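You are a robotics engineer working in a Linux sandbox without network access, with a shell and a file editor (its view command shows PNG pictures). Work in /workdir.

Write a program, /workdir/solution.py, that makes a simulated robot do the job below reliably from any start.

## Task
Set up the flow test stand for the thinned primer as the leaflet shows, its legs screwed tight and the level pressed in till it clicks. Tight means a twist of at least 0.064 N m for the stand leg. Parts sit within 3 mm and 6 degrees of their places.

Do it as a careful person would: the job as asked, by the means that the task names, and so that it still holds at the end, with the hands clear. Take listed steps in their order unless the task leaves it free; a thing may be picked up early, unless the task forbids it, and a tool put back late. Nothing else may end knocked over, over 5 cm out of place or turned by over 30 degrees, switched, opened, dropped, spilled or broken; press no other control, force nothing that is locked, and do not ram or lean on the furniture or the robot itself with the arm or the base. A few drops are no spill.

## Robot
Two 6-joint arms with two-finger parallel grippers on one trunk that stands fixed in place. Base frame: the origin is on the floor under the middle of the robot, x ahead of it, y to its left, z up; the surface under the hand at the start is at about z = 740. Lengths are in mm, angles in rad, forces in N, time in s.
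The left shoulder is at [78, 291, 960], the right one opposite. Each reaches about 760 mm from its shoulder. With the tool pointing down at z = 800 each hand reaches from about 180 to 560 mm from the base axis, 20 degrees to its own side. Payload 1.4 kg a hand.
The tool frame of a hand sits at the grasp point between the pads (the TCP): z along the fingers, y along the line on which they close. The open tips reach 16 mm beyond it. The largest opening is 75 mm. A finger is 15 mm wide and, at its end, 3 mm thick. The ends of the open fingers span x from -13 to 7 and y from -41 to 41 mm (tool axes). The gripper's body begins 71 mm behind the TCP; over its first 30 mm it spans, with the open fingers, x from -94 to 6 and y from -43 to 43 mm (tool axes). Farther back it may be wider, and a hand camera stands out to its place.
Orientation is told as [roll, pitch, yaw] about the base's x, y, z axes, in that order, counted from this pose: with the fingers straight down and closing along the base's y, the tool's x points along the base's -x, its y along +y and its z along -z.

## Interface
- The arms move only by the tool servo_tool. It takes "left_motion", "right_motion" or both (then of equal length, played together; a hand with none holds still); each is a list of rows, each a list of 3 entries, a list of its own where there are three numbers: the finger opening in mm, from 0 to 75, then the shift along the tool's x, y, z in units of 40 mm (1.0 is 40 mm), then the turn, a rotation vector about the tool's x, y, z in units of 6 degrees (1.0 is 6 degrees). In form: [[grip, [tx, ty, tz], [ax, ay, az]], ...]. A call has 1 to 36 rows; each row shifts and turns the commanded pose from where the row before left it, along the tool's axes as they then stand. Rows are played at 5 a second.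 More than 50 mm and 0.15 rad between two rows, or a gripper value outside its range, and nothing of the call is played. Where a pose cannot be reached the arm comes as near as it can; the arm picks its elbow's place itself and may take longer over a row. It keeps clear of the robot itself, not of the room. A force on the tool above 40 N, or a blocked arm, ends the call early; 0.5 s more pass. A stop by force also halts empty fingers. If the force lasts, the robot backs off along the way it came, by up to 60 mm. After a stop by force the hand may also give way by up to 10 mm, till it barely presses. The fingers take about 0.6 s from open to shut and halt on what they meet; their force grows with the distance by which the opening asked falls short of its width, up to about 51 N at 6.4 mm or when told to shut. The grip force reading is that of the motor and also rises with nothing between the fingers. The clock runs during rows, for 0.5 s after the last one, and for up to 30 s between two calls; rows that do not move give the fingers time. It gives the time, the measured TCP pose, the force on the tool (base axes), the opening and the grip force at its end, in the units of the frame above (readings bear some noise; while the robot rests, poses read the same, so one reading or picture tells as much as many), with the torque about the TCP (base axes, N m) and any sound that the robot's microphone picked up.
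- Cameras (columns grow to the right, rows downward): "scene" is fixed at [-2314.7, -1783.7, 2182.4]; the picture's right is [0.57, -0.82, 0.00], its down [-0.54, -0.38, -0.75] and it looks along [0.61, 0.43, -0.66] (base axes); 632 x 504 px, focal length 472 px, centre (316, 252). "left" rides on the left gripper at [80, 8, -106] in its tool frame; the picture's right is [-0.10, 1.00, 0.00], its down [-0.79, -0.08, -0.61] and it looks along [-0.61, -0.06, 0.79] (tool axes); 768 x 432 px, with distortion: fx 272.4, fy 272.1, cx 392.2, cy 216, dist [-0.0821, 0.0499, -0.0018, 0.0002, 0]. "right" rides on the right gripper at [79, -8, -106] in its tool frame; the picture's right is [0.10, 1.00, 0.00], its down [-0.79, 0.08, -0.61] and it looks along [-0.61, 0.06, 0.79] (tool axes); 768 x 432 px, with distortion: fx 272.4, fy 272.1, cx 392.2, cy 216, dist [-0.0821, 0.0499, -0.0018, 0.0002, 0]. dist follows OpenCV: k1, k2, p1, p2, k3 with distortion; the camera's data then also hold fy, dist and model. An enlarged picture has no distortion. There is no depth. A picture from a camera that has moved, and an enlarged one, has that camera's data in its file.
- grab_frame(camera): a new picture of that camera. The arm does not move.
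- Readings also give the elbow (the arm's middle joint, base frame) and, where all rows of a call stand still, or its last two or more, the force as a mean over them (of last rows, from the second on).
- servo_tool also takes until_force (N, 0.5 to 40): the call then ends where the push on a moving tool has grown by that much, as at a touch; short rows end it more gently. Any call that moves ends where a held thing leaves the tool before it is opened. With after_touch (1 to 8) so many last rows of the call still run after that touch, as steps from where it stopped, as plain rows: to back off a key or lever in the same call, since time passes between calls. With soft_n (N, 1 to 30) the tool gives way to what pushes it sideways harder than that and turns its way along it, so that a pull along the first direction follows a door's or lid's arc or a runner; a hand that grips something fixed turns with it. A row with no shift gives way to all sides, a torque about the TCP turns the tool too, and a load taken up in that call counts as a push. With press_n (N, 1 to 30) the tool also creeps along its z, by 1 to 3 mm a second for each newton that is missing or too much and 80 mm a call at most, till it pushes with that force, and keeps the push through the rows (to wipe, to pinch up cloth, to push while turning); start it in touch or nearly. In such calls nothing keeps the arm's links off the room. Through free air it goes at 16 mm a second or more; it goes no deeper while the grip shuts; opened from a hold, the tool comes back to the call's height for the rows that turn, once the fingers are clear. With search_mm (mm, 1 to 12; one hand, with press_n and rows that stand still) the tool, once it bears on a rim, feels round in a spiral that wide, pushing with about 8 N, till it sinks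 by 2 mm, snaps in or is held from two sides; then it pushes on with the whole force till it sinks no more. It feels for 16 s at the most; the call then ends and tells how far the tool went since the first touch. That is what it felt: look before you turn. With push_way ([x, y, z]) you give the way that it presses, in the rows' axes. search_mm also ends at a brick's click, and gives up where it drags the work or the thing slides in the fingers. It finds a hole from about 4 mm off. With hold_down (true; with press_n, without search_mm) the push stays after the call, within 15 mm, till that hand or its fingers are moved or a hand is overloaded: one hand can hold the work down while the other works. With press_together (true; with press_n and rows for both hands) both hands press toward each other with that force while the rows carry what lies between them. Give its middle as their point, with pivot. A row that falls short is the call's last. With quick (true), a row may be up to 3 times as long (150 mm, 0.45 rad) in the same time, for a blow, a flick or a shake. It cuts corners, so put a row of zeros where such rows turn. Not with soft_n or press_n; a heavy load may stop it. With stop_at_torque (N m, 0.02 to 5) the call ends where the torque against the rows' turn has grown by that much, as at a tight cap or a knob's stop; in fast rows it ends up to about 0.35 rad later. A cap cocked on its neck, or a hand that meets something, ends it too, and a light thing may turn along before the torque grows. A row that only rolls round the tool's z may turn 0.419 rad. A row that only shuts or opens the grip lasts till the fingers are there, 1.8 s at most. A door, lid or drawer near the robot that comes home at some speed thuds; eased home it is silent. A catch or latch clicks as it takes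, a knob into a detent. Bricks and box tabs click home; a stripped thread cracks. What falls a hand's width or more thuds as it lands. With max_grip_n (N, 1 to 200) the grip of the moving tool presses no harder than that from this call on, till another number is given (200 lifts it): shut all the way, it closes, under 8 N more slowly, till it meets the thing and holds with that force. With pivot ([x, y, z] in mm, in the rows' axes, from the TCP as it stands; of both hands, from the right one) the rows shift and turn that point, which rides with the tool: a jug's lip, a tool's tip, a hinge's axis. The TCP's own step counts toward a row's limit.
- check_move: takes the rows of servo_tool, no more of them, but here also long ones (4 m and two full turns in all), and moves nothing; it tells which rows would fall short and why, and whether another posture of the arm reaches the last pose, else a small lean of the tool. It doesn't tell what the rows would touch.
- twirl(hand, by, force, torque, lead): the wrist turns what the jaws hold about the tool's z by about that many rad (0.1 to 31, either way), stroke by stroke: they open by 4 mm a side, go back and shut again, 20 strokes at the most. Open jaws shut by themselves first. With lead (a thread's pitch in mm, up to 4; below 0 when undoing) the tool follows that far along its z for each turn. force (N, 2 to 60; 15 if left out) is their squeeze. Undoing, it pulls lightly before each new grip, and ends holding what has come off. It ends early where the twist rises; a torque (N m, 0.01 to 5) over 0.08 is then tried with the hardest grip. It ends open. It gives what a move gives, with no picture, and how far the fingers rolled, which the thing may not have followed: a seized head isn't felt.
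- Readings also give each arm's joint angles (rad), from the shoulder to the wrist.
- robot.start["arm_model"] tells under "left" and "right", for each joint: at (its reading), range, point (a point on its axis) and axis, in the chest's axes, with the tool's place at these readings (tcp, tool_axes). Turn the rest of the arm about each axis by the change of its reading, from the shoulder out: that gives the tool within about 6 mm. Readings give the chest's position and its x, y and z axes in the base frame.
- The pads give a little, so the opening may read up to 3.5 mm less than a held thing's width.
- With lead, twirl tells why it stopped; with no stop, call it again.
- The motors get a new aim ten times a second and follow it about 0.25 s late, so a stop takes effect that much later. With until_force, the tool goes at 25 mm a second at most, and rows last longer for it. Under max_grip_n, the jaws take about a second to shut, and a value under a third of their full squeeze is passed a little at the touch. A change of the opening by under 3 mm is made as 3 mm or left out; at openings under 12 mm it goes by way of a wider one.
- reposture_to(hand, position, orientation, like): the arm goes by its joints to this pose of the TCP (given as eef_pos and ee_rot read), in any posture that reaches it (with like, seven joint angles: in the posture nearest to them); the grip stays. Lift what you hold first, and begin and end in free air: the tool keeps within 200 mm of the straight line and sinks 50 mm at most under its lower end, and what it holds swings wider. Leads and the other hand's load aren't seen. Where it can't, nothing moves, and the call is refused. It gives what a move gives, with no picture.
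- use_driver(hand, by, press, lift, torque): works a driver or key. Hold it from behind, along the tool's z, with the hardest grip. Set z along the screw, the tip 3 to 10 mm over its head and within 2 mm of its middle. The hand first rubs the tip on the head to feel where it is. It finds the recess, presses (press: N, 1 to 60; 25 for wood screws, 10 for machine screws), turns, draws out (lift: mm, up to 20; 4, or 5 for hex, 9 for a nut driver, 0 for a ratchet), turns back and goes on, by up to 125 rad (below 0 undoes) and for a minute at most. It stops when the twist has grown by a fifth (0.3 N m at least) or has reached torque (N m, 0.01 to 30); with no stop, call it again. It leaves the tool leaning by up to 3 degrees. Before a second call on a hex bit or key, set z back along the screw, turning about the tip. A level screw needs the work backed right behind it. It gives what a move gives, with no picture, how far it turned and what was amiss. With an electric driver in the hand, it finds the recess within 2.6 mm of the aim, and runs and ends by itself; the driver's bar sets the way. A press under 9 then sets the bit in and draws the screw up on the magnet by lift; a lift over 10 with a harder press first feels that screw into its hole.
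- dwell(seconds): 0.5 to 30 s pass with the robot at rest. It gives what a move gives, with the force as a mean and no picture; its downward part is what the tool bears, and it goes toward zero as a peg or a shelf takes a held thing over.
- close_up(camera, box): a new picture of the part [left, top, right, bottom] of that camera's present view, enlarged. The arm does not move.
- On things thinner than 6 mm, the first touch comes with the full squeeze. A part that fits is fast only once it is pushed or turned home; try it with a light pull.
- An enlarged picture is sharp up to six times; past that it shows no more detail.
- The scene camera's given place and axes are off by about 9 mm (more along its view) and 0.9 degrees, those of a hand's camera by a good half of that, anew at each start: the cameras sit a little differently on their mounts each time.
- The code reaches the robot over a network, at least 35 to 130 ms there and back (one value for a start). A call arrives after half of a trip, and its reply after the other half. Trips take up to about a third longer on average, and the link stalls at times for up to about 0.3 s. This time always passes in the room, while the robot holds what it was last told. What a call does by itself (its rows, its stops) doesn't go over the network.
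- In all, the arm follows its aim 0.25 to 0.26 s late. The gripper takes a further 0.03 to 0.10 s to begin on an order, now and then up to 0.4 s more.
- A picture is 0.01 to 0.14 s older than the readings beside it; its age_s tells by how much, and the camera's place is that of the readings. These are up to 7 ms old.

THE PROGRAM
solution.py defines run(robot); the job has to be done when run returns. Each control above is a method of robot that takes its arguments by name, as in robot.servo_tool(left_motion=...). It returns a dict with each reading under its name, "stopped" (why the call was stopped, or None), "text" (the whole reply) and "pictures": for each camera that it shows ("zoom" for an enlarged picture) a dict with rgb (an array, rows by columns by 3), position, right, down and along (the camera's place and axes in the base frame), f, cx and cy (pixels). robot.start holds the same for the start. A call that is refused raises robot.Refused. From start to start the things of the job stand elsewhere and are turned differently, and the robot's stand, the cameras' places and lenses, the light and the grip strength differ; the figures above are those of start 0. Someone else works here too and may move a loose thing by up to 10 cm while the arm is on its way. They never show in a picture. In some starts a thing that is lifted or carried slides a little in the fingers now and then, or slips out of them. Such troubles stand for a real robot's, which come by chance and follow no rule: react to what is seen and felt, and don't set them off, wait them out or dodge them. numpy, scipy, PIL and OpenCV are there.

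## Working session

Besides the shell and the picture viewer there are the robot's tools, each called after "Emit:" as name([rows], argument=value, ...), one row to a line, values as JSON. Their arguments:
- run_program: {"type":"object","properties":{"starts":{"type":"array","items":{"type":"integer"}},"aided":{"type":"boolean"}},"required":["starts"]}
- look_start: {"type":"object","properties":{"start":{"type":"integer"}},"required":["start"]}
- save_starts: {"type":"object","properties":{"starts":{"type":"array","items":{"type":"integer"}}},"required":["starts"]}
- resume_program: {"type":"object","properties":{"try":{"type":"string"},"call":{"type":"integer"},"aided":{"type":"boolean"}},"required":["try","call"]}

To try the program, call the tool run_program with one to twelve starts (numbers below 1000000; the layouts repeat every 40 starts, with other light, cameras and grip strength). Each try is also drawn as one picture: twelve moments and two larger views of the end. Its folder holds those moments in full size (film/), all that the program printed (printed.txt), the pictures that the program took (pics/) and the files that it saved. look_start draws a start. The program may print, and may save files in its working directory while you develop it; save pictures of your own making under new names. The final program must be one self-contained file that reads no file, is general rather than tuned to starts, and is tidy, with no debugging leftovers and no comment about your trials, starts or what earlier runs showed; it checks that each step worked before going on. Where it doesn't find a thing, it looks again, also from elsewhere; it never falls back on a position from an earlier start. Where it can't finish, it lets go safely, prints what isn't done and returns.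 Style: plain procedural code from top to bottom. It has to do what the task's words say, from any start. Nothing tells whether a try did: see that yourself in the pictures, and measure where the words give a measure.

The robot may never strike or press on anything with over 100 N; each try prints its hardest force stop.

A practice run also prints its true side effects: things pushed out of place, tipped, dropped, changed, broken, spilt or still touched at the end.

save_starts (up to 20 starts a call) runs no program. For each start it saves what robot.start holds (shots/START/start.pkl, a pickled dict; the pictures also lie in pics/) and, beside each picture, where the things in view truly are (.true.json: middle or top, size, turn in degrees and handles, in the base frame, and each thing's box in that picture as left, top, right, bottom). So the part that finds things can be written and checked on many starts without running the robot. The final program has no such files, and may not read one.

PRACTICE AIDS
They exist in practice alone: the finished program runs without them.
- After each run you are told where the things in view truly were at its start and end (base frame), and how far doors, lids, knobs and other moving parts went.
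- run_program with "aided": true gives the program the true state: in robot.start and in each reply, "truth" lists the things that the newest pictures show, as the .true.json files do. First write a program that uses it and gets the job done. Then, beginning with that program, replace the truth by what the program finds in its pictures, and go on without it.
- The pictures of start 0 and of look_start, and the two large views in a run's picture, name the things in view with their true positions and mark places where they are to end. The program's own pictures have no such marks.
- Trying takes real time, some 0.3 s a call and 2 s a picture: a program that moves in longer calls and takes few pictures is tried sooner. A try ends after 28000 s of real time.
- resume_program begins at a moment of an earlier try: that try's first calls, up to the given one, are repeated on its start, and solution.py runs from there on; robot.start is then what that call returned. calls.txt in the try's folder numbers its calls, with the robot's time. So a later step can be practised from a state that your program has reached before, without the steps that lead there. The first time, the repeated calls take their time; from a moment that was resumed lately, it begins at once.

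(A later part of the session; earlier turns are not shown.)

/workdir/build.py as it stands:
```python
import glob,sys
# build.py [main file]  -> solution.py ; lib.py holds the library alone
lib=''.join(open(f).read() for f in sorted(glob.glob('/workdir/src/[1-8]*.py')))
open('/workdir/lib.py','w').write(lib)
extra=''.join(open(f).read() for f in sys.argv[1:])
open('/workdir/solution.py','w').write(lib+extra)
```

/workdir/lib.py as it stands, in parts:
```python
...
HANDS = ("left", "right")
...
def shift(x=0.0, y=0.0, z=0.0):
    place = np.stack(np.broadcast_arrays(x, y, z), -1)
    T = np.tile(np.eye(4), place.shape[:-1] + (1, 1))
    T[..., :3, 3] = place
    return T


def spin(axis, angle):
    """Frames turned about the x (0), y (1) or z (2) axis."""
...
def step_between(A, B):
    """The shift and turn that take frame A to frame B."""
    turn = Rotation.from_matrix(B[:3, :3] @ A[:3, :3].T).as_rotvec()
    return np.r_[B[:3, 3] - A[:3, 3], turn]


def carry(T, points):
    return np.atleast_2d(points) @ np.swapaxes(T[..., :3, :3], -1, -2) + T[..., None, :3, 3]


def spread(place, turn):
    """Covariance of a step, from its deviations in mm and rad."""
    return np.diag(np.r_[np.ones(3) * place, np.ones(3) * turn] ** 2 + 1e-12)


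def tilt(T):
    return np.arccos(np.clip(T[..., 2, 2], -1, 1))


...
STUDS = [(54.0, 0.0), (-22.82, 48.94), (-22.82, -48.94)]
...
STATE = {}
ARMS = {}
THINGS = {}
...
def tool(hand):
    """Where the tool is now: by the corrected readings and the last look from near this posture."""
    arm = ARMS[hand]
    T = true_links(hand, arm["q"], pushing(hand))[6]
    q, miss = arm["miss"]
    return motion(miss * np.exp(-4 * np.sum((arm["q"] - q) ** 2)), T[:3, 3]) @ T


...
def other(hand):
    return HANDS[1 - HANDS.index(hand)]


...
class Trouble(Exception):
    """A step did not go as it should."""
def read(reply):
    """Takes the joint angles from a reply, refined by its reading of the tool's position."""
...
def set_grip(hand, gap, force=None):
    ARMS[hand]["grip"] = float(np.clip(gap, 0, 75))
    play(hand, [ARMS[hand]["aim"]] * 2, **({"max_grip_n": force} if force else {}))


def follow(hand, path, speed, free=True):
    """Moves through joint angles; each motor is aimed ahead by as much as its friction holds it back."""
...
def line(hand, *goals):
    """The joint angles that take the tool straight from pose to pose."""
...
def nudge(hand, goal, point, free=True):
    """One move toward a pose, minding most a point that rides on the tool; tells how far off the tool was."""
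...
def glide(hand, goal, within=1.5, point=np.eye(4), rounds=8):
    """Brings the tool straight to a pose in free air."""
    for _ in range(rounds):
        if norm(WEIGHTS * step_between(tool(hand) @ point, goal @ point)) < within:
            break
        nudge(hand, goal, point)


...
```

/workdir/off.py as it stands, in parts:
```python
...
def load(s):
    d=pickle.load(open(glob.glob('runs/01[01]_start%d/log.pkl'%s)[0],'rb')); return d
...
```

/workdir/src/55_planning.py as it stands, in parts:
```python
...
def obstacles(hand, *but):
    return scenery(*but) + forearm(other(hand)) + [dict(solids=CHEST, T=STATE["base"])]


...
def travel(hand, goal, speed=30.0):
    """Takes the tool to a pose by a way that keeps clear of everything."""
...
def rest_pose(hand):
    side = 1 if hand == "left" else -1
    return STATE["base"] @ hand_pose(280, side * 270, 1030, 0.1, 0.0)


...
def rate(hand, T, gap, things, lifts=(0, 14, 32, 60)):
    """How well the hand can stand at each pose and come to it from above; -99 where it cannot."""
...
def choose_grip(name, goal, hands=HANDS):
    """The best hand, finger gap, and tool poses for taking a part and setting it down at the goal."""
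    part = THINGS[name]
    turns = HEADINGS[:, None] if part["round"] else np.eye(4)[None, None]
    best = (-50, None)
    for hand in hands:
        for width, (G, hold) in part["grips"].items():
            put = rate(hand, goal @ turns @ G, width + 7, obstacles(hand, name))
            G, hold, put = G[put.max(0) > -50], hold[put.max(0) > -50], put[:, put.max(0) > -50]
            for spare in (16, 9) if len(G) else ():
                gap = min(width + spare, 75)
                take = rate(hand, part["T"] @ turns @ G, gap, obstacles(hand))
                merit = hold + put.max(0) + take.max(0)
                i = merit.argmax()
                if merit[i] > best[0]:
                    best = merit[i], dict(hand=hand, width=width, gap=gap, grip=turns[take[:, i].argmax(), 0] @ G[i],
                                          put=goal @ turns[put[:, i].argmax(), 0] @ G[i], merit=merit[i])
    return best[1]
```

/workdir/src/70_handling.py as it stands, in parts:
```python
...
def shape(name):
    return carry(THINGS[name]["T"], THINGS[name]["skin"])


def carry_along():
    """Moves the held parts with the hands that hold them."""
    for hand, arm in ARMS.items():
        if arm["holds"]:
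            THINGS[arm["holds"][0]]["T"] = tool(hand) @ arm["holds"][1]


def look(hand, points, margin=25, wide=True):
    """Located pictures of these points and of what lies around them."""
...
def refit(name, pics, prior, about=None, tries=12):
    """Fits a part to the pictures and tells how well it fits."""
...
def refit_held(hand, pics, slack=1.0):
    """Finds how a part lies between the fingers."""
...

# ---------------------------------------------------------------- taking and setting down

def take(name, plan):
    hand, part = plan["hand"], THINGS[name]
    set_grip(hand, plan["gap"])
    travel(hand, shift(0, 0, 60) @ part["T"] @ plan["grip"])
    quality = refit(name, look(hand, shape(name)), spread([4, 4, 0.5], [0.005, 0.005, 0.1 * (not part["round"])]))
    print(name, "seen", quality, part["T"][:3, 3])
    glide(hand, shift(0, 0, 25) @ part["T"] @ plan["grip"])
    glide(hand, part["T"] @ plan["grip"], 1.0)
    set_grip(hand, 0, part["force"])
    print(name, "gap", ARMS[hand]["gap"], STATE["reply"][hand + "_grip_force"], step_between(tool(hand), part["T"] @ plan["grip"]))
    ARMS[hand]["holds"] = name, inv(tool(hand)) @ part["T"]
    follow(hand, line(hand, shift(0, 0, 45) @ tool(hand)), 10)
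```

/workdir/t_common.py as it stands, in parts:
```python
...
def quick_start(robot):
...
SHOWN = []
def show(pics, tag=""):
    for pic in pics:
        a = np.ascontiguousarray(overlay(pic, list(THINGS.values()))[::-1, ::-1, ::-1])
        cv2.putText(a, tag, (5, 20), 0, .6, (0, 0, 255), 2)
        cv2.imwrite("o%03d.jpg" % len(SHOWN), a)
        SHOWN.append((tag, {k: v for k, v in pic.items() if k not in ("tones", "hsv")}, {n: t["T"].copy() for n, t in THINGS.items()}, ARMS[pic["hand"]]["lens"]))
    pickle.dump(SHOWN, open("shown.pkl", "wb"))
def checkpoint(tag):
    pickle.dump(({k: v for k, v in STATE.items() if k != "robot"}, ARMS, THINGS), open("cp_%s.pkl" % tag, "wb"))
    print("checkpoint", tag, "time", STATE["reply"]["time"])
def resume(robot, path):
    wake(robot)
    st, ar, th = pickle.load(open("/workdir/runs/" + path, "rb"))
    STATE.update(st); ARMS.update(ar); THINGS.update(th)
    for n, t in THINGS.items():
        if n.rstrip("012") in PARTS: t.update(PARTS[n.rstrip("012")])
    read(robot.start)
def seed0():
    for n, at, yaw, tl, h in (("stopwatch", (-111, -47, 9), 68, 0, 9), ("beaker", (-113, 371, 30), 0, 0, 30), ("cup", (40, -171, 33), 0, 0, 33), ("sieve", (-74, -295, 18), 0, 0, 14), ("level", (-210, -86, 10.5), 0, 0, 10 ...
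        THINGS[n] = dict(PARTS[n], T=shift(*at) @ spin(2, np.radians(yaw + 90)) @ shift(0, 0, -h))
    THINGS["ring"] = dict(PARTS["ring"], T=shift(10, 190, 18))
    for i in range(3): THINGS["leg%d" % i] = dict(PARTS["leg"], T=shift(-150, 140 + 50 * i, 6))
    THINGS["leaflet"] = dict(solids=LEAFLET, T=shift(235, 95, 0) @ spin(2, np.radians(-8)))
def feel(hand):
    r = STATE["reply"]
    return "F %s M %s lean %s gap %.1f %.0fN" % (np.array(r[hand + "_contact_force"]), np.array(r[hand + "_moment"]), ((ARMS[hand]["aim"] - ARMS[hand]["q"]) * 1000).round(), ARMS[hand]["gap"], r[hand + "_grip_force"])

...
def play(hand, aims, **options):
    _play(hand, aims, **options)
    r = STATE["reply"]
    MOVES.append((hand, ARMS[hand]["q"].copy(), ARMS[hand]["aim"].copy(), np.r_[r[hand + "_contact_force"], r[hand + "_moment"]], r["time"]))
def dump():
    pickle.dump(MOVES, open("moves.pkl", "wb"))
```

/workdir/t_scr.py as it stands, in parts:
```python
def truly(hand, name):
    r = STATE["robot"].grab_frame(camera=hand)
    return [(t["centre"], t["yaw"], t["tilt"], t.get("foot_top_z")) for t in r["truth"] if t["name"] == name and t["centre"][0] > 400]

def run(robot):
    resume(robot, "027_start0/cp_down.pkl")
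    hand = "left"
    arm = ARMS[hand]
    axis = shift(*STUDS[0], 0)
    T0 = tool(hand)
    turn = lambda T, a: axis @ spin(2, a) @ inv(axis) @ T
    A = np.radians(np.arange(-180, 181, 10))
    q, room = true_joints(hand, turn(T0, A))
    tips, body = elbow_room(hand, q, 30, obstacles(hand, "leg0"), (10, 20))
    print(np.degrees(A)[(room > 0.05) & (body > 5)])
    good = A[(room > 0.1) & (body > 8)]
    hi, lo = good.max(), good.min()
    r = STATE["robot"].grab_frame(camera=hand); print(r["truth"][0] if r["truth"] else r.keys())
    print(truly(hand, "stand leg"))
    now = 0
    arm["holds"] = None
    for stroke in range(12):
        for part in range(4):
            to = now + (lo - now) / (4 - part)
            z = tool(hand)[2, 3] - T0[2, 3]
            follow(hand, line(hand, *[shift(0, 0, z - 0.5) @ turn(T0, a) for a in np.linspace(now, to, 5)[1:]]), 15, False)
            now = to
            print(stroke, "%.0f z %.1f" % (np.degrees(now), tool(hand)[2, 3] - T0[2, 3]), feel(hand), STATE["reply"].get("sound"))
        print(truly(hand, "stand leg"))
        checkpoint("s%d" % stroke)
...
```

```bash
cd /workdir && head -8 runs/028_start0/printed.txt; grep -n "276\.[34]" runs/028_start0/calls.txt; tail -3 runs/028_start0/calls.txt; python3 - <<'E'
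s=open('t_scr.py').read()
s=s.replace('''resume(robot, "027_start0/cp_down.pkl")
    hand = "left"''','''resume(robot, "027_start0/cp_down.pkl")
    hand = "left"
    ARMS[hand]["q"] = pickle.load(open("/workdir/runs/027_start0/cp_down.pkl", "rb"))[1][hand]["q"]''')
s=s.replace("    now = 0\n",'''    resume(robot, "028_start0/cp_s7.pkl")
    arm = ARMS[hand]
    now = lo
''')
s=s.replace('''    print(truly(hand, "stand leg"))
    resume''','''    resume''')
a=s.index("    for stroke in range(12):")
s=s[:a]+'''    for stroke, force in enumerate((10, 10, 10, 10, 10, 10, 15, 20, 30, 51)):
        set_grip(hand, 32)
        follow(hand, line(hand, *[turn(T0, a) for a in np.linspace(now, hi, 20)[1:]]), 25)
        now = hi
        glide(hand, turn(T0, hi))
        set_grip(hand, 0, force)
        M = []
        for part in range(4):
            to = now + (lo - now) / (4 - part)
            z = tool(hand)[2, 3] - T0[2, 3]
            follow(hand, line(hand, *[shift(0, 0, z - 0.1) @ turn(T0, a) for a in np.linspace(now, to, 5)[1:]]), 15, False)
            now = to
            r = STATE["reply"]
            M.append(r[hand + "_moment"][2] + np.cross(tool(hand)[:3, 3] - axis[:3, 3], r[hand + "_contact_force"])[2] / 1000)
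            if r.get("sound"): print(r["sound"])
        print(stroke, r[hand + "_grip_force"], np.array(M), truly(hand, "stand leg"), feel(hand))
        checkpoint("t%d" % stroke)
    dump()
'''
open('t_scr.py','w').write(s)
E
python3 build.py t_common.py t_scr.py
```

```text
[-90. -80. -70. -60. -50. -40. -30. -20. -10.   0.  10.]
{'name': 'catch beaker', 'centre': [367.0, 371.0, 770.0], 'size': [52.0, 52.0, 60.0], 'yaw': -125.0, 'tilt': 0, 'foot_top_z': [740.0, 800.0]}
[([534.0, 0.0, 817.0], -80.0, 0, [755.0, 879.0])]
0 -20 z -0.3 F [ 1.1 -0.8  1.4] M [0.02 0.11 0.04] lean [-0. -9. 12. -3. -9.  8.] gap 17.1 28N None
0 -40 z -0.4 F [ 0.5 -0.6  0.7] M [0.03 0.08 0.  ] lean [  2.  -8.   4.   1. -10.  15.] gap 17.1 28N None
0 -60 z -0.9 F [ 0.  -0.5 -1.7] M [ 0.02  0.   -0.01] lean [  2.  13. -13.  11.  -4.  12.] gap 17.1 28N None
0 -80 z -0.7 F [-2.6  1.3 -0.9] M [-0.01 -0.01  0.01] lean [ 3. 10. -4.  2. -3. 10.] gap 17.1 28N None
[([534.0, 0.0, 817.0], -160.0, 0, [755.0, 879.0])]
169:169 276.4 s servo_tool
173 283.6 s servo_tool
174 285.1 s servo_tool
175 287.1 s servo_tool
```

Emit:
resume_program(try="028_start0", call=169, aided=true)

```text
start 0: the program ran to its end; ended at 516 s after 118 calls; force stops 0; side effects: flow leg3 is still touched; picture: runs/029_start0/film.png
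truly, at the start (base frame, mm): catch beaker middle [367.0, 371.0, 770.0], turned -125.0 degrees; cup ring middle [490.0, 190.0, 763.0], turned -90.0 degrees; flow cup middle [520.0, -171.0, 773.0], turned 72.0 degrees; paint sieve middle [406.0, -295.0, 758.0], turned 61.0 degrees; stopwatch middle [369.0, -47.0, 749.0], turned 68.0 degrees; stand leg middle [330.0, 240.0, 808.0], turned -90.0 degrees; stand leg middle [330.0, 190.0, 808.0], turned -90.0 degrees; stand leg middle [330.0, 140.0, 808.0], turned -90.0 degrees; bubble level middle [270.0, -86.0, 750.0], turned 101.0 degrees; air cap middle [400.0, -455.0, 767.0], turned -90.0 degrees; nozzle seal middle [325.0, -460.0, 757.0], turned -90.0 degrees
truly, at the end (base frame, mm): catch beaker middle [367.0, 371.0, 770.0], turned -125.0 degrees; cup ring middle [490.0, 190.0, 763.0], turned -90.0 degrees; flow cup middle [520.0, -171.0, 773.0], turned 72.0 degrees; paint sieve middle [406.0, -295.0, 758.0], turned 61.0 degrees; stopwatch middle [369.0, -47.0, 749.0], turned 68.0 degrees; stand leg middle [330.0, 240.0, 808.0], turned -90.0 degrees; stand leg middle [330.0, 190.0, 808.0], turned -90.0 degrees; stand leg middle [534.0, 0.0, 814.0], turned -82.0 degrees; bubble level middle [270.0, -86.0, 750.0], turned 101.0 degrees; leaflet middle [715.0, 95.0, 873.0], turned -98.0 degrees; nozzle seal middle [325.0, -460.0, 757.0], turned -90.0 degrees; air cap middle [400.0, -455.0, 767.0], turned -90.0 degrees; valve stem middle [325.0, -530.0, 773.0], turned -90.0 degrees; air filter middle [485.0, -475.0, 767.0], turned -90.0 degrees; air baffle middle [400.0, -525.0, 752.0], turned -90.0 degrees; valve spring middle [325.0, -595.0, 764.0], turned -90.0 degrees
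[-90. -80. -70. -60. -50. -40. -30. -20. -10.   0.  10.]
{'name': 'catch beaker', 'centre': [367.0, 371.0, 770.0], 'size': [52.0, 52.0, 60.0], 'yaw': -125.0, 'tilt': 0, 'foot_top_z': [740.0, 800.0]}
0 6.6 [ 0.05  0.07 -0.02 -0.  ] [([534.0, 0.0, 815.0], -153.0, 0, [753.0, 877.0])] F [0.3 0.3 0.5] M [0.03 0.1  0.  ] lean [  3.  19. -23.  13. -13.  17.] gap 17.5 7N
checkpoint t0 time 297.6
1 10.7 [ 0.03 -0.02  0.04  0.05] [([534.0, 0.0, 815.0], 117.0, 0, [753.0, 877.0])] F [-0.8  0.7  0. ] M [-0.08  0.1   0.05] lean [  6.  16. -17.  16. -12.  20.] gap 17.4 11N
checkpoint t1 time 318.3
2 10.4 [ 0.06  0.    0.04 -0.02] [([534.0, 0.0, 814.0], 26.0, 0, [752.0, 876.0])] F [-2.9  0.7 -0.3] M [-0.03 -0.12 -0.04] lean [  2.   6.   5. -16. -11.   3.] gap 17.5 10N
checkpoint t2 time 344.5
3 13.0 [0.02 0.03 0.05 0.05] [([534.0, 0.0, 814.0], -63.0, 0, [752.0, 876.0])] F [-2.  -1.4 -0.5] M [-0.08 -0.03  0.04] lean [ 5.  7. -3. 13. -5. 10.] gap 17.3 13N
checkpoint t3 time 365.6
4 12.1 [0.13 0.13 0.1  0.11] [([534.0, 0.0, 814.0], -82.0, 0, [752.0, 876.0])] F [-1.3  0.   0.5] M [-0.06  0.02  0.1 ] lean [ 5.  8. -5. 13. -2. 19.] gap 17.3 12N
checkpoint t4 time 393.9
5 8.8 [0.11 0.11 0.13 0.12] [([534.0, 0.0, 814.0], -82.0, 0, [752.0, 876.0])] F [-3.  -0.1 -0.1] M [0.03 0.03 0.11] lean [ 5.  6.  0.  7. -7. 19.] gap 17.4 9N
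checkpoint t5 time 418.3
6 11.7 [0.16 0.11 0.11 0.09] [([534.0, 0.0, 814.0], -82.0, 0, [752.0, 876.0])] F [-3.   0.   0.5] M [-0.01 -0.07  0.08] lean [ 3.  1.  9.  2.  0. 13.] gap 17.3 12N
checkpoint t6 time 444.8
7 18.1 [0.19 0.15 0.19 0.18] [([534.0, 0.0, 814.0], -82.0, 0, [752.0, 876.0])] F [-1.6 -0.9  0.4] M [-0.05  0.02  0.17] lean [  4.  14. -18.  28.  -3.  23.] gap 17.1 18N
checkpoint t7 time 470.1
8 28.6 [0.23 0.26 0.3  0.26] [([534.0, 0.0, 814.0], -82.0, 0, [752.0, 876.0])] F [-0.9  0.  -0.2] M [-0.04  0.1   0.26] lean [  5.  17. -22.  42.  -9.  39.] gap 16.9 29N
checkpoint t8 time 490.8
9 50.1 [0.45 0.62 0.64 0.6 ] [([534.0, 0.0, 814.0], -82.0, 0, [752.0, 876.0])] F [-1.9 -1.1  0.1] M [0.01 0.   0.59] lean [  4.   5.   0.  22. -10.  62.] gap 16.9 50N
checkpoint t9 time 516.4
```

```bash
cd /workdir && python3 - <<'E'
s=open('src/70_handling.py').read()
a=s.index("# ---------------------------------------------------------------- taking and setting down")
s=s[:a]+'''# ---------------------------------------------------------------- taking and setting down

def bearing(hand):
    """The upward force on the tool."""
    return STATE["reply"][hand + "_contact_force"][2]


def relax(hand):
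    """Takes the push out of the motors."""
    play(hand, [ARMS[hand]["q"]])


def rise(hand, height):
    follow(hand, line(hand, shift(0, 0, min(height, 12)) @ tool(hand)), 4.0)
    follow(hand, line(hand, shift(0, 0, height - 12) @ tool(hand)), 12.0)


def come_down(hand, pose):
    """Lowers the open hand to a pose from above."""
    for height, within in ((30, 2.0), (18, 1.5), (8, 1.5), (0, 1.0)):
        glide(hand, shift(0, 0, height) @ pose, within, rounds=5)
        if bearing(hand) > 6:
            raise Trouble(f"the {hand} hand meets something on its way down")


def take(name, move):
    hand, part = move["hand"], THINGS[name]
    set_grip(hand, move["gap"])
    travel(hand, shift(0, 0, 55) @ part["T"] @ move["grip"])
    pics = look(hand, shape(name))
    quality = refit(name, pics, spread([4, 4, 0.5], [0.005, 0.005, 0.1 * (not part["round"])]))
    print(name, "seen", quality, part["T"][:3, 3]); show(pics[:1], name)
    come_down(hand, part["T"] @ move["grip"])
    set_grip(hand, 0, part["force"])
    print(name, feel(hand), step_between(tool(hand), part["T"] @ move["grip"]))
    if abs(ARMS[hand]["gap"] + 1 - move["width"]) > 3.5:
        raise Trouble(f"the fingers missed the {name}")
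    grasp = inv(tool(hand)) @ part["T"]
    grasp[1, 3] = inv(move["grip"])[1, 3]
    ARMS[hand]["holds"] = name, grasp
    rise(hand, 50)


def hover(hand, goal, height, slack, within):
    """Brings the held part over its goal, and looks how it truly hangs there."""
    name, grasp = ARMS[hand]["holds"]
    glide(hand, shift(0, 0, height) @ goal @ inv(grasp), within, grasp)
    carry_along()
    pics = look(hand, np.vstack([shape(name), carry(goal, THINGS[name]["skin"])]), 12)
    quality = refit_held(hand, pics, slack)
    print("  hover", quality, step_between(grasp, ARMS[hand]["holds"][1]) * [1, 1, 1, 57, 57, 57], step_between(goal, THINGS[name]["T"]) * [1, 1, 1, 57, 57, 57]); show(pics[:1], name + " hover")


def sink(hand, goal, depth):
    """Lowers the held part till it bears on something, and tells how far above its goal that is."""
    grasp = ARMS[hand]["holds"][1]
    heights = [(tool(hand) @ grasp)[2, 3] - goal[2, 3]]
    while heights[-1] > -1.5 and len(heights) < 40:
        stride = np.clip(heights[-1] - depth, 2, 6) if depth else 2
        nudge(hand, shift(0, 0, heights[-1] - stride) @ goal @ inv(grasp), grasp, False)
        heights.append((tool(hand) @ grasp)[2, 3] - goal[2, 3])
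        print("    ", step_between(goal, tool(hand) @ grasp) * [1, 1, 1, 57, 57, 57], feel(hand), STATE["reply"].get("sound") or "")
        patience = 3 if heights[-1] < 1.2 else 7
        if bearing(hand) > 7 or len(heights) > patience and heights[-1] > heights[-1 - patience] - 1:
            break
    return heights[-1]


def put(name, move, lead):
    """Sets the held part down at its goal; lead is the height from which it has to go straight down."""
    hand, goal = move["hand"], move["goal"]
    travel(hand, shift(0, 0, lead + 30) @ goal @ inv(ARMS[hand]["holds"][1]))
    hover(hand, goal, lead + 18, 2.0, 2.0)
    for _ in range(4):
        hover(hand, goal, lead + 4, 0.7, 1.0)
        grasp = ARMS[hand]["holds"][1]
        glide(hand, shift(0, 0, lead + 2) @ goal @ inv(grasp), 0.7, grasp)
        if sink(hand, goal, 0) < 1.5:
            return
        relax(hand)
    raise Trouble(f"the {name} does not go into its place")


def let_go(hand, gap):
    relax(hand)
    carry_along()
    ARMS[hand]["holds"] = None
    set_grip(hand, gap)


# ---------------------------------------------------------------- screwing a leg tight

def twist(hand, centre):
    """The torque on the tool about the upright through a point."""
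    reply = STATE["reply"]
    lever = STATE["base"][:3, :3].T @ (tool(hand)[:3, 3] - centre) / 1000
    return reply[hand + "_moment"][2] + np.cross(lever, reply[hand + "_contact_force"])[2]


def longest_stroke(name, hand):
    """The tool poses of the longest clockwise stroke that the hand can make about the leg."""
    G, hold = THINGS[name]["grips"][18]
    poses = shift(*THINGS[name]["T"][:3, 3]) @ spin(2, np.radians(np.arange(180, -180, -10)))[:, None] @ G[hold > 1.5]
    merit = rate(hand, poses, 30, obstacles(hand), (0,))
    run = np.zeros(merit.shape, int)
    for i, row in enumerate(merit):
        run[i] = np.where(row > 2.5, run[i - 1] + 1, 0)
    last, g = np.unravel_index(run.argmax(), run.shape)
    return poses[last + 1 - run[last, g]:last + 1, g]


def screw_tight(name, hand):
    stroke = longest_stroke(name, hand)
    print("stroke", len(stroke), np.degrees(np.pi - tilt(stroke[0])))
    if len(stroke) < 4:
        raise Trouble(f"there is no room to turn the {name}")
    centre, half = THINGS[name]["T"][:3, 3], len(stroke) // 2
    set_grip(hand, 32)
    rise(hand, 45)
    travel(hand, shift(0, 0, 45) @ stroke[0])
    look(hand, shape(name))
    come_down(hand, stroke[0])
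    felt = []
    for _ in range(170 // (len(stroke) - 1) + 2):
        set_grip(hand, 0, 26)
        if abs(ARMS[hand]["gap"] - 17) > 2:
            raise Trouble(f"the fingers missed the {name}")
        down = shift(0, 0, tool(hand)[2, 3] - stroke[0][2, 3] - 1)
        for poses in (stroke[1:half + 1], stroke[half + 1:]):
            follow(hand, line(hand, *(down @ poses)), 25.0, False)
            felt.append(twist(hand, centre))
        let_go(hand, 32)
        if min(felt[-3:]) > 0.13:
            print(np.array(felt))
            return rise(hand, 45)
        follow(hand, line(hand, *stroke[-2::-1]), 30.0)
        glide(hand, stroke[0], 2.0)
    print(np.array(felt))
    raise Trouble(f"the {name} does not get tight")
'''
open('src/70_handling.py','w').write(s)
s=open('src/55_planning.py').read()
s=s.replace('''                    best = merit[i], dict(hand=hand, width=width, gap=gap, grip=turns[take[:, i].argmax(), 0] @ G[i],
                                          put=goal @ turns[put[:, i].argmax(), 0] @ G[i], merit=merit[i])''','''                    first, last = turns[take[:, i].argmax(), 0], turns[put[:, i].argmax(), 0]
                    best = merit[i], dict(hand=hand, width=width, gap=gap, grip=first @ G[i],
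                                          goal=goal @ last @ inv(first), merit=merit[i])''')
open('src/55_planning.py','w').write(s)
s=open('t_common.py').read()
s=s.replace('''    print("checkpoint", tag, "time", STATE["reply"]["time"])''','''    print("checkpoint", tag, "call", CALLS[0])''')
s=s.replace('''({k: v for k, v in STATE.items() if k != "robot"}, ARMS, THINGS), open("cp_''','''(dict({k: v for k, v in STATE.items() if k != "robot"}, calls=CALLS[0]), ARMS, THINGS), open("cp_''')
s=s.replace('''    STATE.update(st); ARMS''','''    CALLS[0] = st.get("calls", 0)
    STATE.update(st); ARMS''')
s+='''
CALLS = [0]
class Counted:
    def __init__(self, robot): self.robot = robot; self.start = robot.start; self.Refused = robot.Refused
    def __getattr__(self, name):
        def call(**k):
            CALLS[0] += 1
            return getattr(self.robot, name)(**k)
        return call
_wake = wake
def wake(robot): _wake(Counted(robot))
def desc(T):
    h = np.arctan2(-T[0, 1], T[1, 1]); M = spin(2, -h) @ T
    return "p%d h%d" % (np.degrees(np.arctan2(M[0, 2], -M[2, 2])), np.degrees(h))
def tell(name, move):
    print(name, move and (move["hand"], move["width"], move["gap"], round(float(move["merit"]), 1), desc(THINGS[name]["T"] @ move["grip"]), desc(move["goal"] @ move["grip"])))
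'''
open('t_common.py','w').write(s)
E
cat > t_leg.py <<'E'

def run(robot):
    quick_start(robot)
    seed0()
    for hand in HANDS: travel(hand, rest_pose(hand))
    for name, stud in (("leg0", 0), ("leg1", 2), ("leg2", 1)):
        move = choose_grip(name, shift(*STUDS[stud], 15))
        tell(name, move)
        hand = move["hand"]
        travel(other(hand), rest_pose(other(hand)))
        take(name, move)
        put(name, move, 9.5)
        let_go(hand, 32)
        THINGS[name]["T"] = shift(*STUDS[stud], 13.5)
        screw_tight(name, hand)
        pics = look(hand, shape(name))
        print(refit(name, pics, spread(1.5, 0.01)), THINGS[name]["T"][:3, 3]); show(pics[:1], "tight")
        THINGS[name]["T"] = shift(*STUDS[stud], 12)
        THINGS[name]["fixed"] = True
        checkpoint(name)
    dump()
E
python3 build.py t_common.py t_leg.py
```

```text
(no output)
```

Emit:
run_program(starts=[0])

```text
start 0: the program crashed; ended at 285 s after 139 calls; force stops 0; side effects: none; picture: runs/030_start0/film.png
truly, at the start (base frame, mm): catch beaker middle [367.0, 371.0, 770.0], turned -125.0 degrees; cup ring middle [490.0, 190.0, 763.0], turned -90.0 degrees; flow cup middle [520.0, -171.0, 773.0], turned 72.0 degrees; paint sieve middle [406.0, -295.0, 758.0], turned 61.0 degrees; stopwatch middle [369.0, -47.0, 749.0], turned 68.0 degrees; stand leg middle [330.0, 240.0, 808.0], turned -90.0 degrees; stand leg middle [330.0, 190.0, 808.0], turned -90.0 degrees; stand leg middle [330.0, 140.0, 808.0], turned -90.0 degrees; bubble level middle [270.0, -86.0, 750.0], turned 101.0 degrees; air cap middle [400.0, -455.0, 767.0], turned -90.0 degrees; nozzle seal middle [325.0, -460.0, 757.0], turned -90.0 degrees
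truly, at the end (base frame, mm): catch beaker middle [367.0, 371.0, 770.0], turned -125.0 degrees; cup ring middle [490.0, 190.0, 763.0], turned -90.0 degrees; flow cup middle [520.0, -171.0, 773.0], turned 72.0 degrees; paint sieve middle [406.0, -295.0, 758.0], turned 61.0 degrees; stopwatch middle [369.0, -47.0, 749.0], turned 68.0 degrees; stand leg middle [330.0, 240.0, 808.0], turned -90.0 degrees; stand leg middle [330.0, 190.0, 808.0], turned -90.0 degrees; stand leg middle [534.0, 0.0, 814.0], turned -120.0 degrees; bubble level middle [270.0, -86.0, 750.0], turned 101.0 degrees; leaflet middle [715.0, 95.0, 873.0], turned -98.0 degrees; nozzle seal middle [325.0, -460.0, 757.0], turned -90.0 degrees; air cap middle [400.0, -455.0, 767.0], turned -90.0 degrees; valve stem middle [325.0, -530.0, 773.0], turned -90.0 degrees; air filter middle [485.0, -475.0, 767.0], turned -90.0 degrees; air baffle middle [400.0, -525.0, 752.0], turned -90.0 degrees; valve spring middle [325.0, -595.0, 764.0], turned -90.0 degrees
an [-1.  9. -1. -3.  4.  1.] gap 17.1 29N 
     [ 0.17 -0.59 12.39 -0.04 -0.29  0.01] F [ 0.5  0.4 -0.2] M [0.06 0.05 0.  ] lean [ 0. 13. -2. -4.  3.  1.] gap 17.1 28N 
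     [ 0.52 -0.92  8.46 -0.01 -0.16 -0.  ] F [-0.1  0.6 -1.1] M [ 0.01 -0.02 -0.01] lean [ 1.  8. -1. -0.  4.  1.] gap 17.1 28N 
     [ 1.12 -1.48  8.37 -0.14 -0.25  0.12] F [ 0.5 -0.8 -0.6] M [ 0.01  0.06 -0.01] lean [ 1. 11.  5.  3.  3.  3.] gap 17.1 28N 
     [ 0.77 -0.42  7.07  0.02 -0.16  0.07] F [ 0.1 -0.6  0.2] M [-0.01 -0.02  0.01] lean [ 1. 11.  6.  5.  3.  3.] gap 17.1 28N 
     [ 0.62 -0.53  6.18  0.05 -0.11  0.06] F [-0.7  0.2 -0.2] M [-0.04 -0.01 -0.01] lean [ 2. 12.  7.  5.  2.  3.] gap 17.1 28N 
     [ 0.52 -0.5   2.36  0.18  0.17  0.05] F [-0.9  1.  -0.9] M [-0.03  0.    0.02] lean [ 2.  4. 15.  4.  2.  3.] gap 17.1 28N 
     [ 0.09 -0.79  1.86  0.18  0.18  0.01] F [-0.3 -0.6 -0.3] M [-0.03  0.02  0.03] lean [ 3.  9. 14. -2.  2.  3.] gap 17.1 28N 
     [ 0.48 -0.51  1.99  0.16  0.14  0.05] F [ 0.8 -0.2 -0.5] M [-0.02 -0.01  0.05] lean [ 3. 12. 16. -5.  2.  3.] gap 17.1 28N 
     [ 0.81 -1.27  0.21  0.04  0.12  0.  ] F [ 0.6 -1.7  2.4] M [0.04 0.09 0.04] lean [ 3. 12. 14. -0.  3.  4.] gap 17.1 28N 
     [ 0.9  -1.49  0.02  0.02  0.08 -0.01] F [-0.2  0.   2.4] M [0.07 0.13 0.01] lean [ 4. 15. 15.  2.  4.  4.] gap 17.1 28N 
     [ 0.89 -1.53 -0.05  0.02  0.08 -0.01] F [ 1.  -0.8  4.1] M [0.09 0.16 0.04] lean [ 5. 16. 18.  2.  4.  5.] gap 17.1 28N 
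     [ 1.01 -1.5   0.05 -0.08  0.12  0.  ] F [ 1.  -1.1  3.2] M [0.13 0.1  0.01] lean [ 5. 18. 21.  2.  7.  5.] gap 17.1 28N 
stroke 14 49.99999999999999
[ 0.04  0.04  0.02  0.03 -0.01  0.04  0.03  0.05  0.04  0.04  0.02  0.04 -0.    0.02  0.03  0.07  0.2   0.11  0.2   0.2   0.17  0.14]
Traceback (most recent call last):
  File "solution.py", line 1275, in run
    screw_tight(name, hand)
    ~~~~~~~~~~~^^^^^^^^^^^^
  File "solution.py", line 1170, in screw_tight
    return rise(hand, 45)
  File "solution.py", line 1050, in rise
    follow(hand, line(hand, shift(0, 0, height - 12) @ tool(hand)), 12.0)
                 ~~~~^^^^^^^^^^^^^^^^^^^^^^^^^^^^^^^^^^^^^^^^^^^^^
  File "solution.py", line 572, in line
    raise Trouble(f"the {hand} arm does not reach that far")
<run_path>.Trouble: the left arm does not reach that far
```

```bash
cd /workdir; cut -c1-170 $(ls -d runs/* | tail -1)/printed.txt | sed 's/  */ /g'
```

```text
0.6318524
0.5628495
0.61188835
0.56639147
leg0 ('left', 18, 34, 10.8, 'p29 h0', 'p29 h-30')
leg0 seen 0.6302065 [-149.94 139.98 6.04]
leg0 F [-0.2 -0.4 0.9] M [-0.05 0.02 -0.01] lean [ 0. 8. 7. -6. 6. -1.] gap 17.1 28N [-0.9 -0.37 0.84 -0.01 -0.01 -0.01]
 hover 0.6484743 [-0.2 -0.28 -0.13 -0.11 0.61 0.1 ] [-1.55 1.4 24.3 0.86 1.04 -0.18]
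 hover 0.6245003 [-0.03 0.1 -0.02 -0.04 -0.09 0.02] [ 0.89 -0.4 11.28 0.03 -0.12 0.17]
 [-0.07 -0.12 12.31 0.02 -0.21 0.04] F [ 0.1 -0.2 -0.2] M [-0.02 0.01 0. ] lean [-1. 9. -1. -3. 4. 1.] gap 17.1 29N 
 [ 0.17 -0.59 12.39 -0.04 -0.29 0.01] F [ 0.5 0.4 -0.2] M [0.06 0.05 0. ] lean [ 0. 13. -2. -4. 3. 1.] gap 17.1 28N 
 [ 0.52 -0.92 8.46 -0.01 -0.16 -0. ] F [-0.1 0.6 -1.1] M [ 0.01 -0.02 -0.01] lean [ 1. 8. -1. -0. 4. 1.] gap 17.1 28N 
 [ 1.12 -1.48 8.37 -0.14 -0.25 0.12] F [ 0.5 -0.8 -0.6] M [ 0.01 0.06 -0.01] lean [ 1. 11. 5. 3. 3. 3.] gap 17.1 28N 
 [ 0.77 -0.42 7.07 0.02 -0.16 0.07] F [ 0.1 -0.6 0.2] M [-0.01 -0.02 0.01] lean [ 1. 11. 6. 5. 3. 3.] gap 17.1 28N 
 [ 0.62 -0.53 6.18 0.05 -0.11 0.06] F [-0.7 0.2 -0.2] M [-0.04 -0.01 -0.01] lean [ 2. 12. 7. 5. 2. 3.] gap 17.1 28N 
 [ 0.52 -0.5 2.36 0.18 0.17 0.05] F [-0.9 1. -0.9] M [-0.03 0. 0.02] lean [ 2. 4. 15. 4. 2. 3.] gap 17.1 28N 
 [ 0.09 -0.79 1.86 0.18 0.18 0.01] F [-0.3 -0.6 -0.3] M [-0.03 0.02 0.03] lean [ 3. 9. 14. -2. 2. 3.] gap 17.1 28N 
 [ 0.48 -0.51 1.99 0.16 0.14 0.05] F [ 0.8 -0.2 -0.5] M [-0.02 -0.01 0.05] lean [ 3. 12. 16. -5. 2. 3.] gap 17.1 28N 
 [ 0.81 -1.27 0.21 0.04 0.12 0. ] F [ 0.6 -1.7 2.4] M [0.04 0.09 0.04] lean [ 3. 12. 14. -0. 3. 4.] gap 17.1 28N 
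 [ 0.9 -1.49 0.02 0.02 0.08 -0.01] F [-0.2 0. 2.4] M [0.07 0.13 0.01] lean [ 4. 15. 15. 2. 4. 4.] gap 17.1 28N 
 [ 0.89 -1.53 -0.05 0.02 0.08 -0.01] F [ 1. -0.8 4.1] M [0.09 0.16 0.04] lean [ 5. 16. 18. 2. 4. 5.] gap 17.1 28N 
 [ 1.01 -1.5 0.05 -0.08 0.12 0. ] F [ 1. -1.1 3.2] M [0.13 0.1 0.01] lean [ 5. 18. 21. 2. 7. 5.] gap 17.1 28N 
stroke 14 49.99999999999999
[ 0.04 0.04 0.02 0.03 -0.01 0.04 0.03 0.05 0.04 0.04 0.02 0.04 -0. 0.02 0.03 0.07 0.2 0.11 0.2 0.2 0.17 0.14]
Traceback (most recent call last):
 File "solution.py", line 1275, in run
 screw_tight(name, hand)
 ~~~~~~~~~~~^^^^^^^^^^^^
 File "solution.py", line 1170, in screw_tight
 return rise(hand, 45)
 File "solution.py", line 1050, in rise
 follow(hand, line(hand, shift(0, 0, height - 12) @ tool(hand)), 12.0)
 ~~~~^^^^^^^^^^^^^^^^^^^^^^^^^^^^^^^^^^^^^^^^^^^^^
 File "solution.py", line 572, in line
 raise Trouble(f"the {hand} arm does not reach that far")
<run_path>.Trouble: the left arm does not reach that far
```

```bash
cd /workdir && python3 - <<'E'
import re
s=open('src/70_handling.py').read()
s=re.sub(r'\n *print\(.*','',s)
a=s.index("def screw_tight")
s=s[:a]+'''def screw_tight(name, hand):
    stroke = longest_stroke(name, hand)
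    if len(stroke) < 4:
        raise Trouble(f"there is no room to turn the {name}")
    centre, half = THINGS[name]["T"][:3, 3], len(stroke) // 2
    travel(hand, shift(0, 0, 45) @ stroke[half])
    look(hand, shape(name))
    come_down(hand, stroke[half])
    felt, back = [], stroke[half::-1]
    while len(felt) < 3 or min(felt[-3:]) < 0.08 or np.mean(felt[-3:]) < 0.13:
        if len(felt) * half > 200:
            raise Trouble(f"the {name} does not get tight")
        follow(hand, line(hand, *back), 30.0)
        glide(hand, stroke[0], 2.0)
        set_grip(hand, 0, 28)
        if abs(ARMS[hand]["gap"] - 17) > 2:
            raise Trouble(f"the fingers missed the {name}")
        down = shift(0, 0, tool(hand)[2, 3] - stroke[0][2, 3] - 1)
        for poses in (stroke[1:half + 1], stroke[half + 1:]):
            follow(hand, line(hand, *(down @ poses)), 25.0, False)
            felt.append(twist(hand, centre))
        let_go(hand, 32)
        back = stroke[::-1]
    follow(hand, line(hand, *stroke[:half - 1:-1]), 30.0)
    rise(hand, 45)
'''
open('src/70_handling.py','w').write(s)
s=open('t_common.py').read()
s+='''
DEPTH = [0]
def note(*a):
    with open("log.txt", "a") as f:
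        f.write(" " * DEPTH[0] + " ".join(" ".join(("%.2f" % x if isinstance(x, (float, np.floating)) else str(x)).split()) for x in a) + "\\n")
def deg(step): return step * [1, 1, 1, 57.3, 57.3, 57.3]
def trace(fname, before=None, after=None):
    inner = globals().get(fname)
    if inner is None: return
    def outer(*a, **k):
        kept = before(*a, **k) if before else None
        DEPTH[0] += 1
        try:
            r = inner(*a, **k)
        except Trouble as why:
            DEPTH[0] -= 1
            if not getattr(why, "told", 0): note("TROUBLE in", fname, why, "call", CALLS[0]); why.told = 1
            raise
        DEPTH[0] -= 1
        if after: after(r, kept, *a, **k)
        return r
    globals()[fname] = outer
def _refit_after(r, T0, name, pics, *a, **k):
    T = THINGS[name]["T"]
    note("refit", name, r, "moved", deg(step_between(T0, T)), "at", T[:3, 3], "tilt %.0f" % np.degrees(tilt(T)), "pic", len(SHOWN))
    show(pics[:1], "%d %s %.2f" % (len(SHOWN), name, r))
trace("refit", lambda name, *a, **k: THINGS[name]["T"].copy(), _refit_after)
trace("take", lambda name, move: note("take", name, move["hand"], move["width"], move["gap"], move["merit"], desc(THINGS[name]["T"] @ move["grip"]), desc(move["goal"] @ move["grip"]), "call", CALLS[0]), lambda r, k, name, move: note(" took", feel(move["hand"])))
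trace("put", lambda name, move, *a: note("put", name, "call", CALLS[0]))
trace("sink", lambda hand, goal, *a: CALLS[0], lambda r, c, hand, goal, *a: note("sink", r, "in", CALLS[0] - c, deg(step_between(goal, tool(hand) @ ARMS[hand]["holds"][1])), feel(hand)))
trace("longest_stroke", None, lambda r, k, *a: note("stroke", len(r), len(r) and desc(r[0])))
TW = []
trace("twist", None, lambda r, k, *a: TW.append(r))
trace("screw_tight", lambda *a: TW.clear(), lambda *a: note("twists", np.array(TW)))
_play2 = play
def play(hand, aims, **options):
    _play2(hand, aims, **options)
    if STATE["reply"].get("sound"): note("SOUND", STATE["reply"]["sound"], "call", CALLS[0])
'''
s=s.replace('''    print("checkpoint", tag, "call", CALLS[0])''','''    note("checkpoint", tag, "call", CALLS[0])''')
s=s.replace('''    pickle.dump(SHOWN, open("shown.pkl", "wb"))''','''    pickle.dump(SHOWN[-1], open("shown%03d.pkl" % (len(SHOWN) - 1), "wb")); SHOWN[-1] = None''')
open('t_common.py','w').write(s)
E
cat > t_leg.py <<'E'

def run(robot):
    quick_start(robot)
    seed0()
    for hand in HANDS: travel(hand, rest_pose(hand))
    for name, stud in (("leg0", 0), ("leg1", 2), ("leg2", 1)):
        move = choose_grip(name, shift(*STUDS[stud], 15))
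        hand = move["hand"]
        travel(other(hand), rest_pose(other(hand)))
        take(name, move)
        put(name, move, 9.5)
        let_go(hand, 32)
        rise(hand, 45)
        THINGS[name]["T"] = shift(*STUDS[stud], 13.5)
        screw_tight(name, hand)
        refit(name, look(hand, shape(name)), spread(1.5, 0.01))
        THINGS[name]["T"] = shift(*STUDS[stud], 12)
        THINGS[name]["fixed"] = True
        checkpoint(name)
    for name, goal, lead in (("beaker", shift(0, 0, 12), 8), ("ring", shift(0, 0, 122), 14)):
        move = choose_grip(name, goal)
        hand = move["hand"]
        travel(other(hand), rest_pose(other(hand)))
        take(name, move)
        put(name, move, lead)
        let_go(hand, move["width"] + 8)
        rise(hand, 55)
        refit(name, look(hand, shape(name)), spread(1.5, 0.01))
        checkpoint(name)
    dump()
E
python3 build.py t_common.py t_leg.py
cat > lg <<'E'
#!/bin/bash
# lg [run prefix] : the log of a run
d=$(ls -d /workdir/runs/$1* | tail -1); echo $d; cut -c1-${W:-200} $d/log.txt
E
chmod +x lg
```

```text
(no output)
```

Emit:
run_program(starts=[0])

```text
start 0: the program crashed; ended at 791 s after 384 calls; force stops 0; side effects: none; picture: runs/031_start0/film.png
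truly, at the start (base frame, mm): catch beaker middle [367.0, 371.0, 770.0], turned -125.0 degrees; cup ring middle [490.0, 190.0, 763.0], turned -90.0 degrees; flow cup middle [520.0, -171.0, 773.0], turned 72.0 degrees; paint sieve middle [406.0, -295.0, 758.0], turned 61.0 degrees; stopwatch middle [369.0, -47.0, 749.0], turned 68.0 degrees; stand leg middle [330.0, 240.0, 808.0], turned -90.0 degrees; stand leg middle [330.0, 190.0, 808.0], turned -90.0 degrees; stand leg middle [330.0, 140.0, 808.0], turned -90.0 degrees; bubble level middle [270.0, -86.0, 750.0], turned 101.0 degrees; air cap middle [400.0, -455.0, 767.0], turned -90.0 degrees; nozzle seal middle [325.0, -460.0, 757.0], turned -90.0 degrees
truly, at the end (base frame, mm): catch beaker middle [367.0, 371.0, 770.0], turned -125.0 degrees; cup ring middle [490.0, 190.0, 763.0], turned -90.0 degrees; flow cup middle [520.0, -171.0, 773.0], turned 72.0 degrees; paint sieve middle [406.0, -295.0, 758.0], turned 61.0 degrees; stopwatch middle [369.0, -47.0, 749.0], turned 68.0 degrees; stand leg middle [457.0, 49.0, 817.0], turned -75.0 degrees; stand leg middle [457.0, -49.0, 814.0], turned -90.0 degrees; stand leg middle [534.0, 0.0, 814.0], turned -120.0 degrees; bubble level middle [270.0, -86.0, 750.0], turned 101.0 degrees; leaflet middle [715.0, 95.0, 873.0], turned -98.0 degrees; nozzle seal middle [325.0, -460.0, 757.0], turned -90.0 degrees; air cap middle [400.0, -455.0, 767.0], turned -90.0 degrees; valve stem middle [325.0, -530.0, 773.0], turned -90.0 degrees; air filter middle [485.0, -475.0, 767.0], turned -90.0 degrees; air baffle middle [400.0, -525.0, 752.0], turned -90.0 degrees; valve spring middle [325.0, -595.0, 764.0], turned -90.0 degrees
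0.6318029
0.5616646
0.62486434
0.5648873
Traceback (most recent call last):
  File "solution.py", line 1306, in run
    screw_tight(name, hand)
    ~~~~~~~~~~~^^^^^^^^^^^^
  File "solution.py", line 1267, in outer
    r = inner(*a, **k)
  File "solution.py", line 1150, in screw_tight
    come_down(hand, stroke[half])
    ~~~~~~~~~^^^^^^^^^^^^^^^^^^^^
  File "solution.py", line 1056, in come_down
    glide(hand, shift(0, 0, height) @ pose, within, rounds=5)
    ~~~~~^^^^^^^^^^^^^^^^^^^^^^^^^^^^^^^^^^^^^^^^^^^^^^^^^^^^
  File "solution.py", line 591, in glide
    nudge(hand, goal, point)
    ~~~~~^^^^^^^^^^^^^^^^^^^
  File "solution.py", line 581, in nudge
    return follow(hand, line(hand, goal), 8.0, free)
                        ~~~~^^^^^^^^^^^^
  File "solution.py", line 572, in line
    raise Trouble(f"the {hand} arm does not reach that far")
<run_path>.Trouble: the left arm does not reach that far
```

```bash
cd /workdir; ./lg
```

```text
/workdir/runs/031_start0
take leg0 left 18 34 10.83 p29 h0 p29 h-30 call 15
 refit leg0 0.64 moved [ 0.01 -0. -0.04 0.01 -0.16 -0. ] at [-149.99 140. 5.96] tilt 0 pic 0
took F [ 0.6 -0.2 -1.2] M [ 0. -0.02 0. ] lean [ -5. -9. -16. 5. 5. -3.] gap 17.1 28N
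put leg0 call 32
 refit leg0 0.64 moved [ 0.13 -0.29 0.28 0.36 0.25 -0.03] at [54.18 0.55 40.01] tilt 1 pic 1
 refit leg0 0.63 moved [ 0.07 0.09 -0.04 0.08 -0.02 -0. ] at [53.52 1.66 27.05] tilt 0 pic 2
 sink 0.36 in 10 [ 2.49 -1.22 0.36 -0.21 -0.12 0.01] F [-1.4 -0.6 4.1] M [-0.03 0.11 0. ] lean [ 0. 19. 16. 8. 8. 2.] gap 17.1 28N
 stroke 15 p70 h40
twists [ 0.05 -0.02 0.01 0.03 0.01 0.05 0.02 0.02 0. 0.04 0.02 0.03 0.04 0.03 -0.04 0.03 0.19 0.08 0.15 0.07 0.17 0.06 0.16 0.12 0.11 0.08 0.09 0.11 0.15 0.14]
refit leg0 0.71 moved [-0.97 0.34 -1.68 -0.23 -0.21 0. ] at [53.03 0.34 11.82] tilt 0 pic 3
checkpoint leg0 call 202
take leg1 left 18 34 10.83 p29 h0 p29 h0 call 203
 refit leg1 0.67 moved [ 0.24 0.04 0.02 0.05 -0.17 -0. ] at [-149.76 190.04 6.02] tilt 0 pic 4
took F [-0.4 -0.7 -1.6] M [-0.03 0.03 0.01] lean [ -4. -14. -7. 6. 3. 1.] gap 17.1 28N
put leg1 call 220
 refit leg1 0.63 moved [-0.22 0.04 0.03 0.21 0.41 -0.02] at [-23.81 -48.35 41.71] tilt 1 pic 5
 refit leg1 0.65 moved [-0.07 0.03 -0.03 0.01 0.12 0. ] at [-20.83 -50.4 28.75] tilt 0 pic 6
 sink -0.03 in 10 [ 0.38 0.28 -0.03 0.2 0.3 0.11] F [-0.9 0.2 1.8] M [-0.01 0.12 0.01] lean [ 0. 21. 10. -11. -3. 3.] gap 17.1 26N
 stroke 15 p29 h29
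twists [ 0. 0.02 0.02 0.05 0.03 0.01 0.05 0.03 0. 0.03 0.01 -0.03 -0.03 0. 0.03 0.22 0.26 0.29]
refit leg1 0.60 moved [ 0.16 -0.16 -1.08 -0.18 -0.26 0. ] at [-22.66 -49.1 12.42] tilt 0 pic 7
checkpoint leg1 call 333
take leg2 left 18 34 10.85 p-20 h59 p-20 h75 call 334
 refit leg2 0.66 moved [-0.55 0.49 0.16 0.01 0.07 0. ] at [-150.55 240.49 6.16] tilt 0 pic 8
took F [-0.5 -0.9 -1.1] M [0.03 0. 0.02] lean [ 0. -16. -8. 8. -1. -1.] gap 17.1 28N
put leg2 call 350
 refit leg2 0.59 moved [ 0.05 -0.06 0.91 -0.03 -0.11 0.01] at [-22.8 50.25 42.16] tilt 1 pic 9
 refit leg2 0.58 moved [-0.03 -0.02 0.07 -0. 0. 0. ] at [-23.31 49.6 28.79] tilt 0 pic 10
 sink -0.36 in 11 [-1.03 -0.23 -0.36 0.21 0.51 -0.06] F [-1. 0.8 2.4] M [ 0.04 -0.07 -0.02] lean [ 1. 25. 3. -23. 7. 7.] gap 17.1 28N
 stroke 23 p0 h80
TROUBLE in screw_tight the left arm does not reach that far call 384
```

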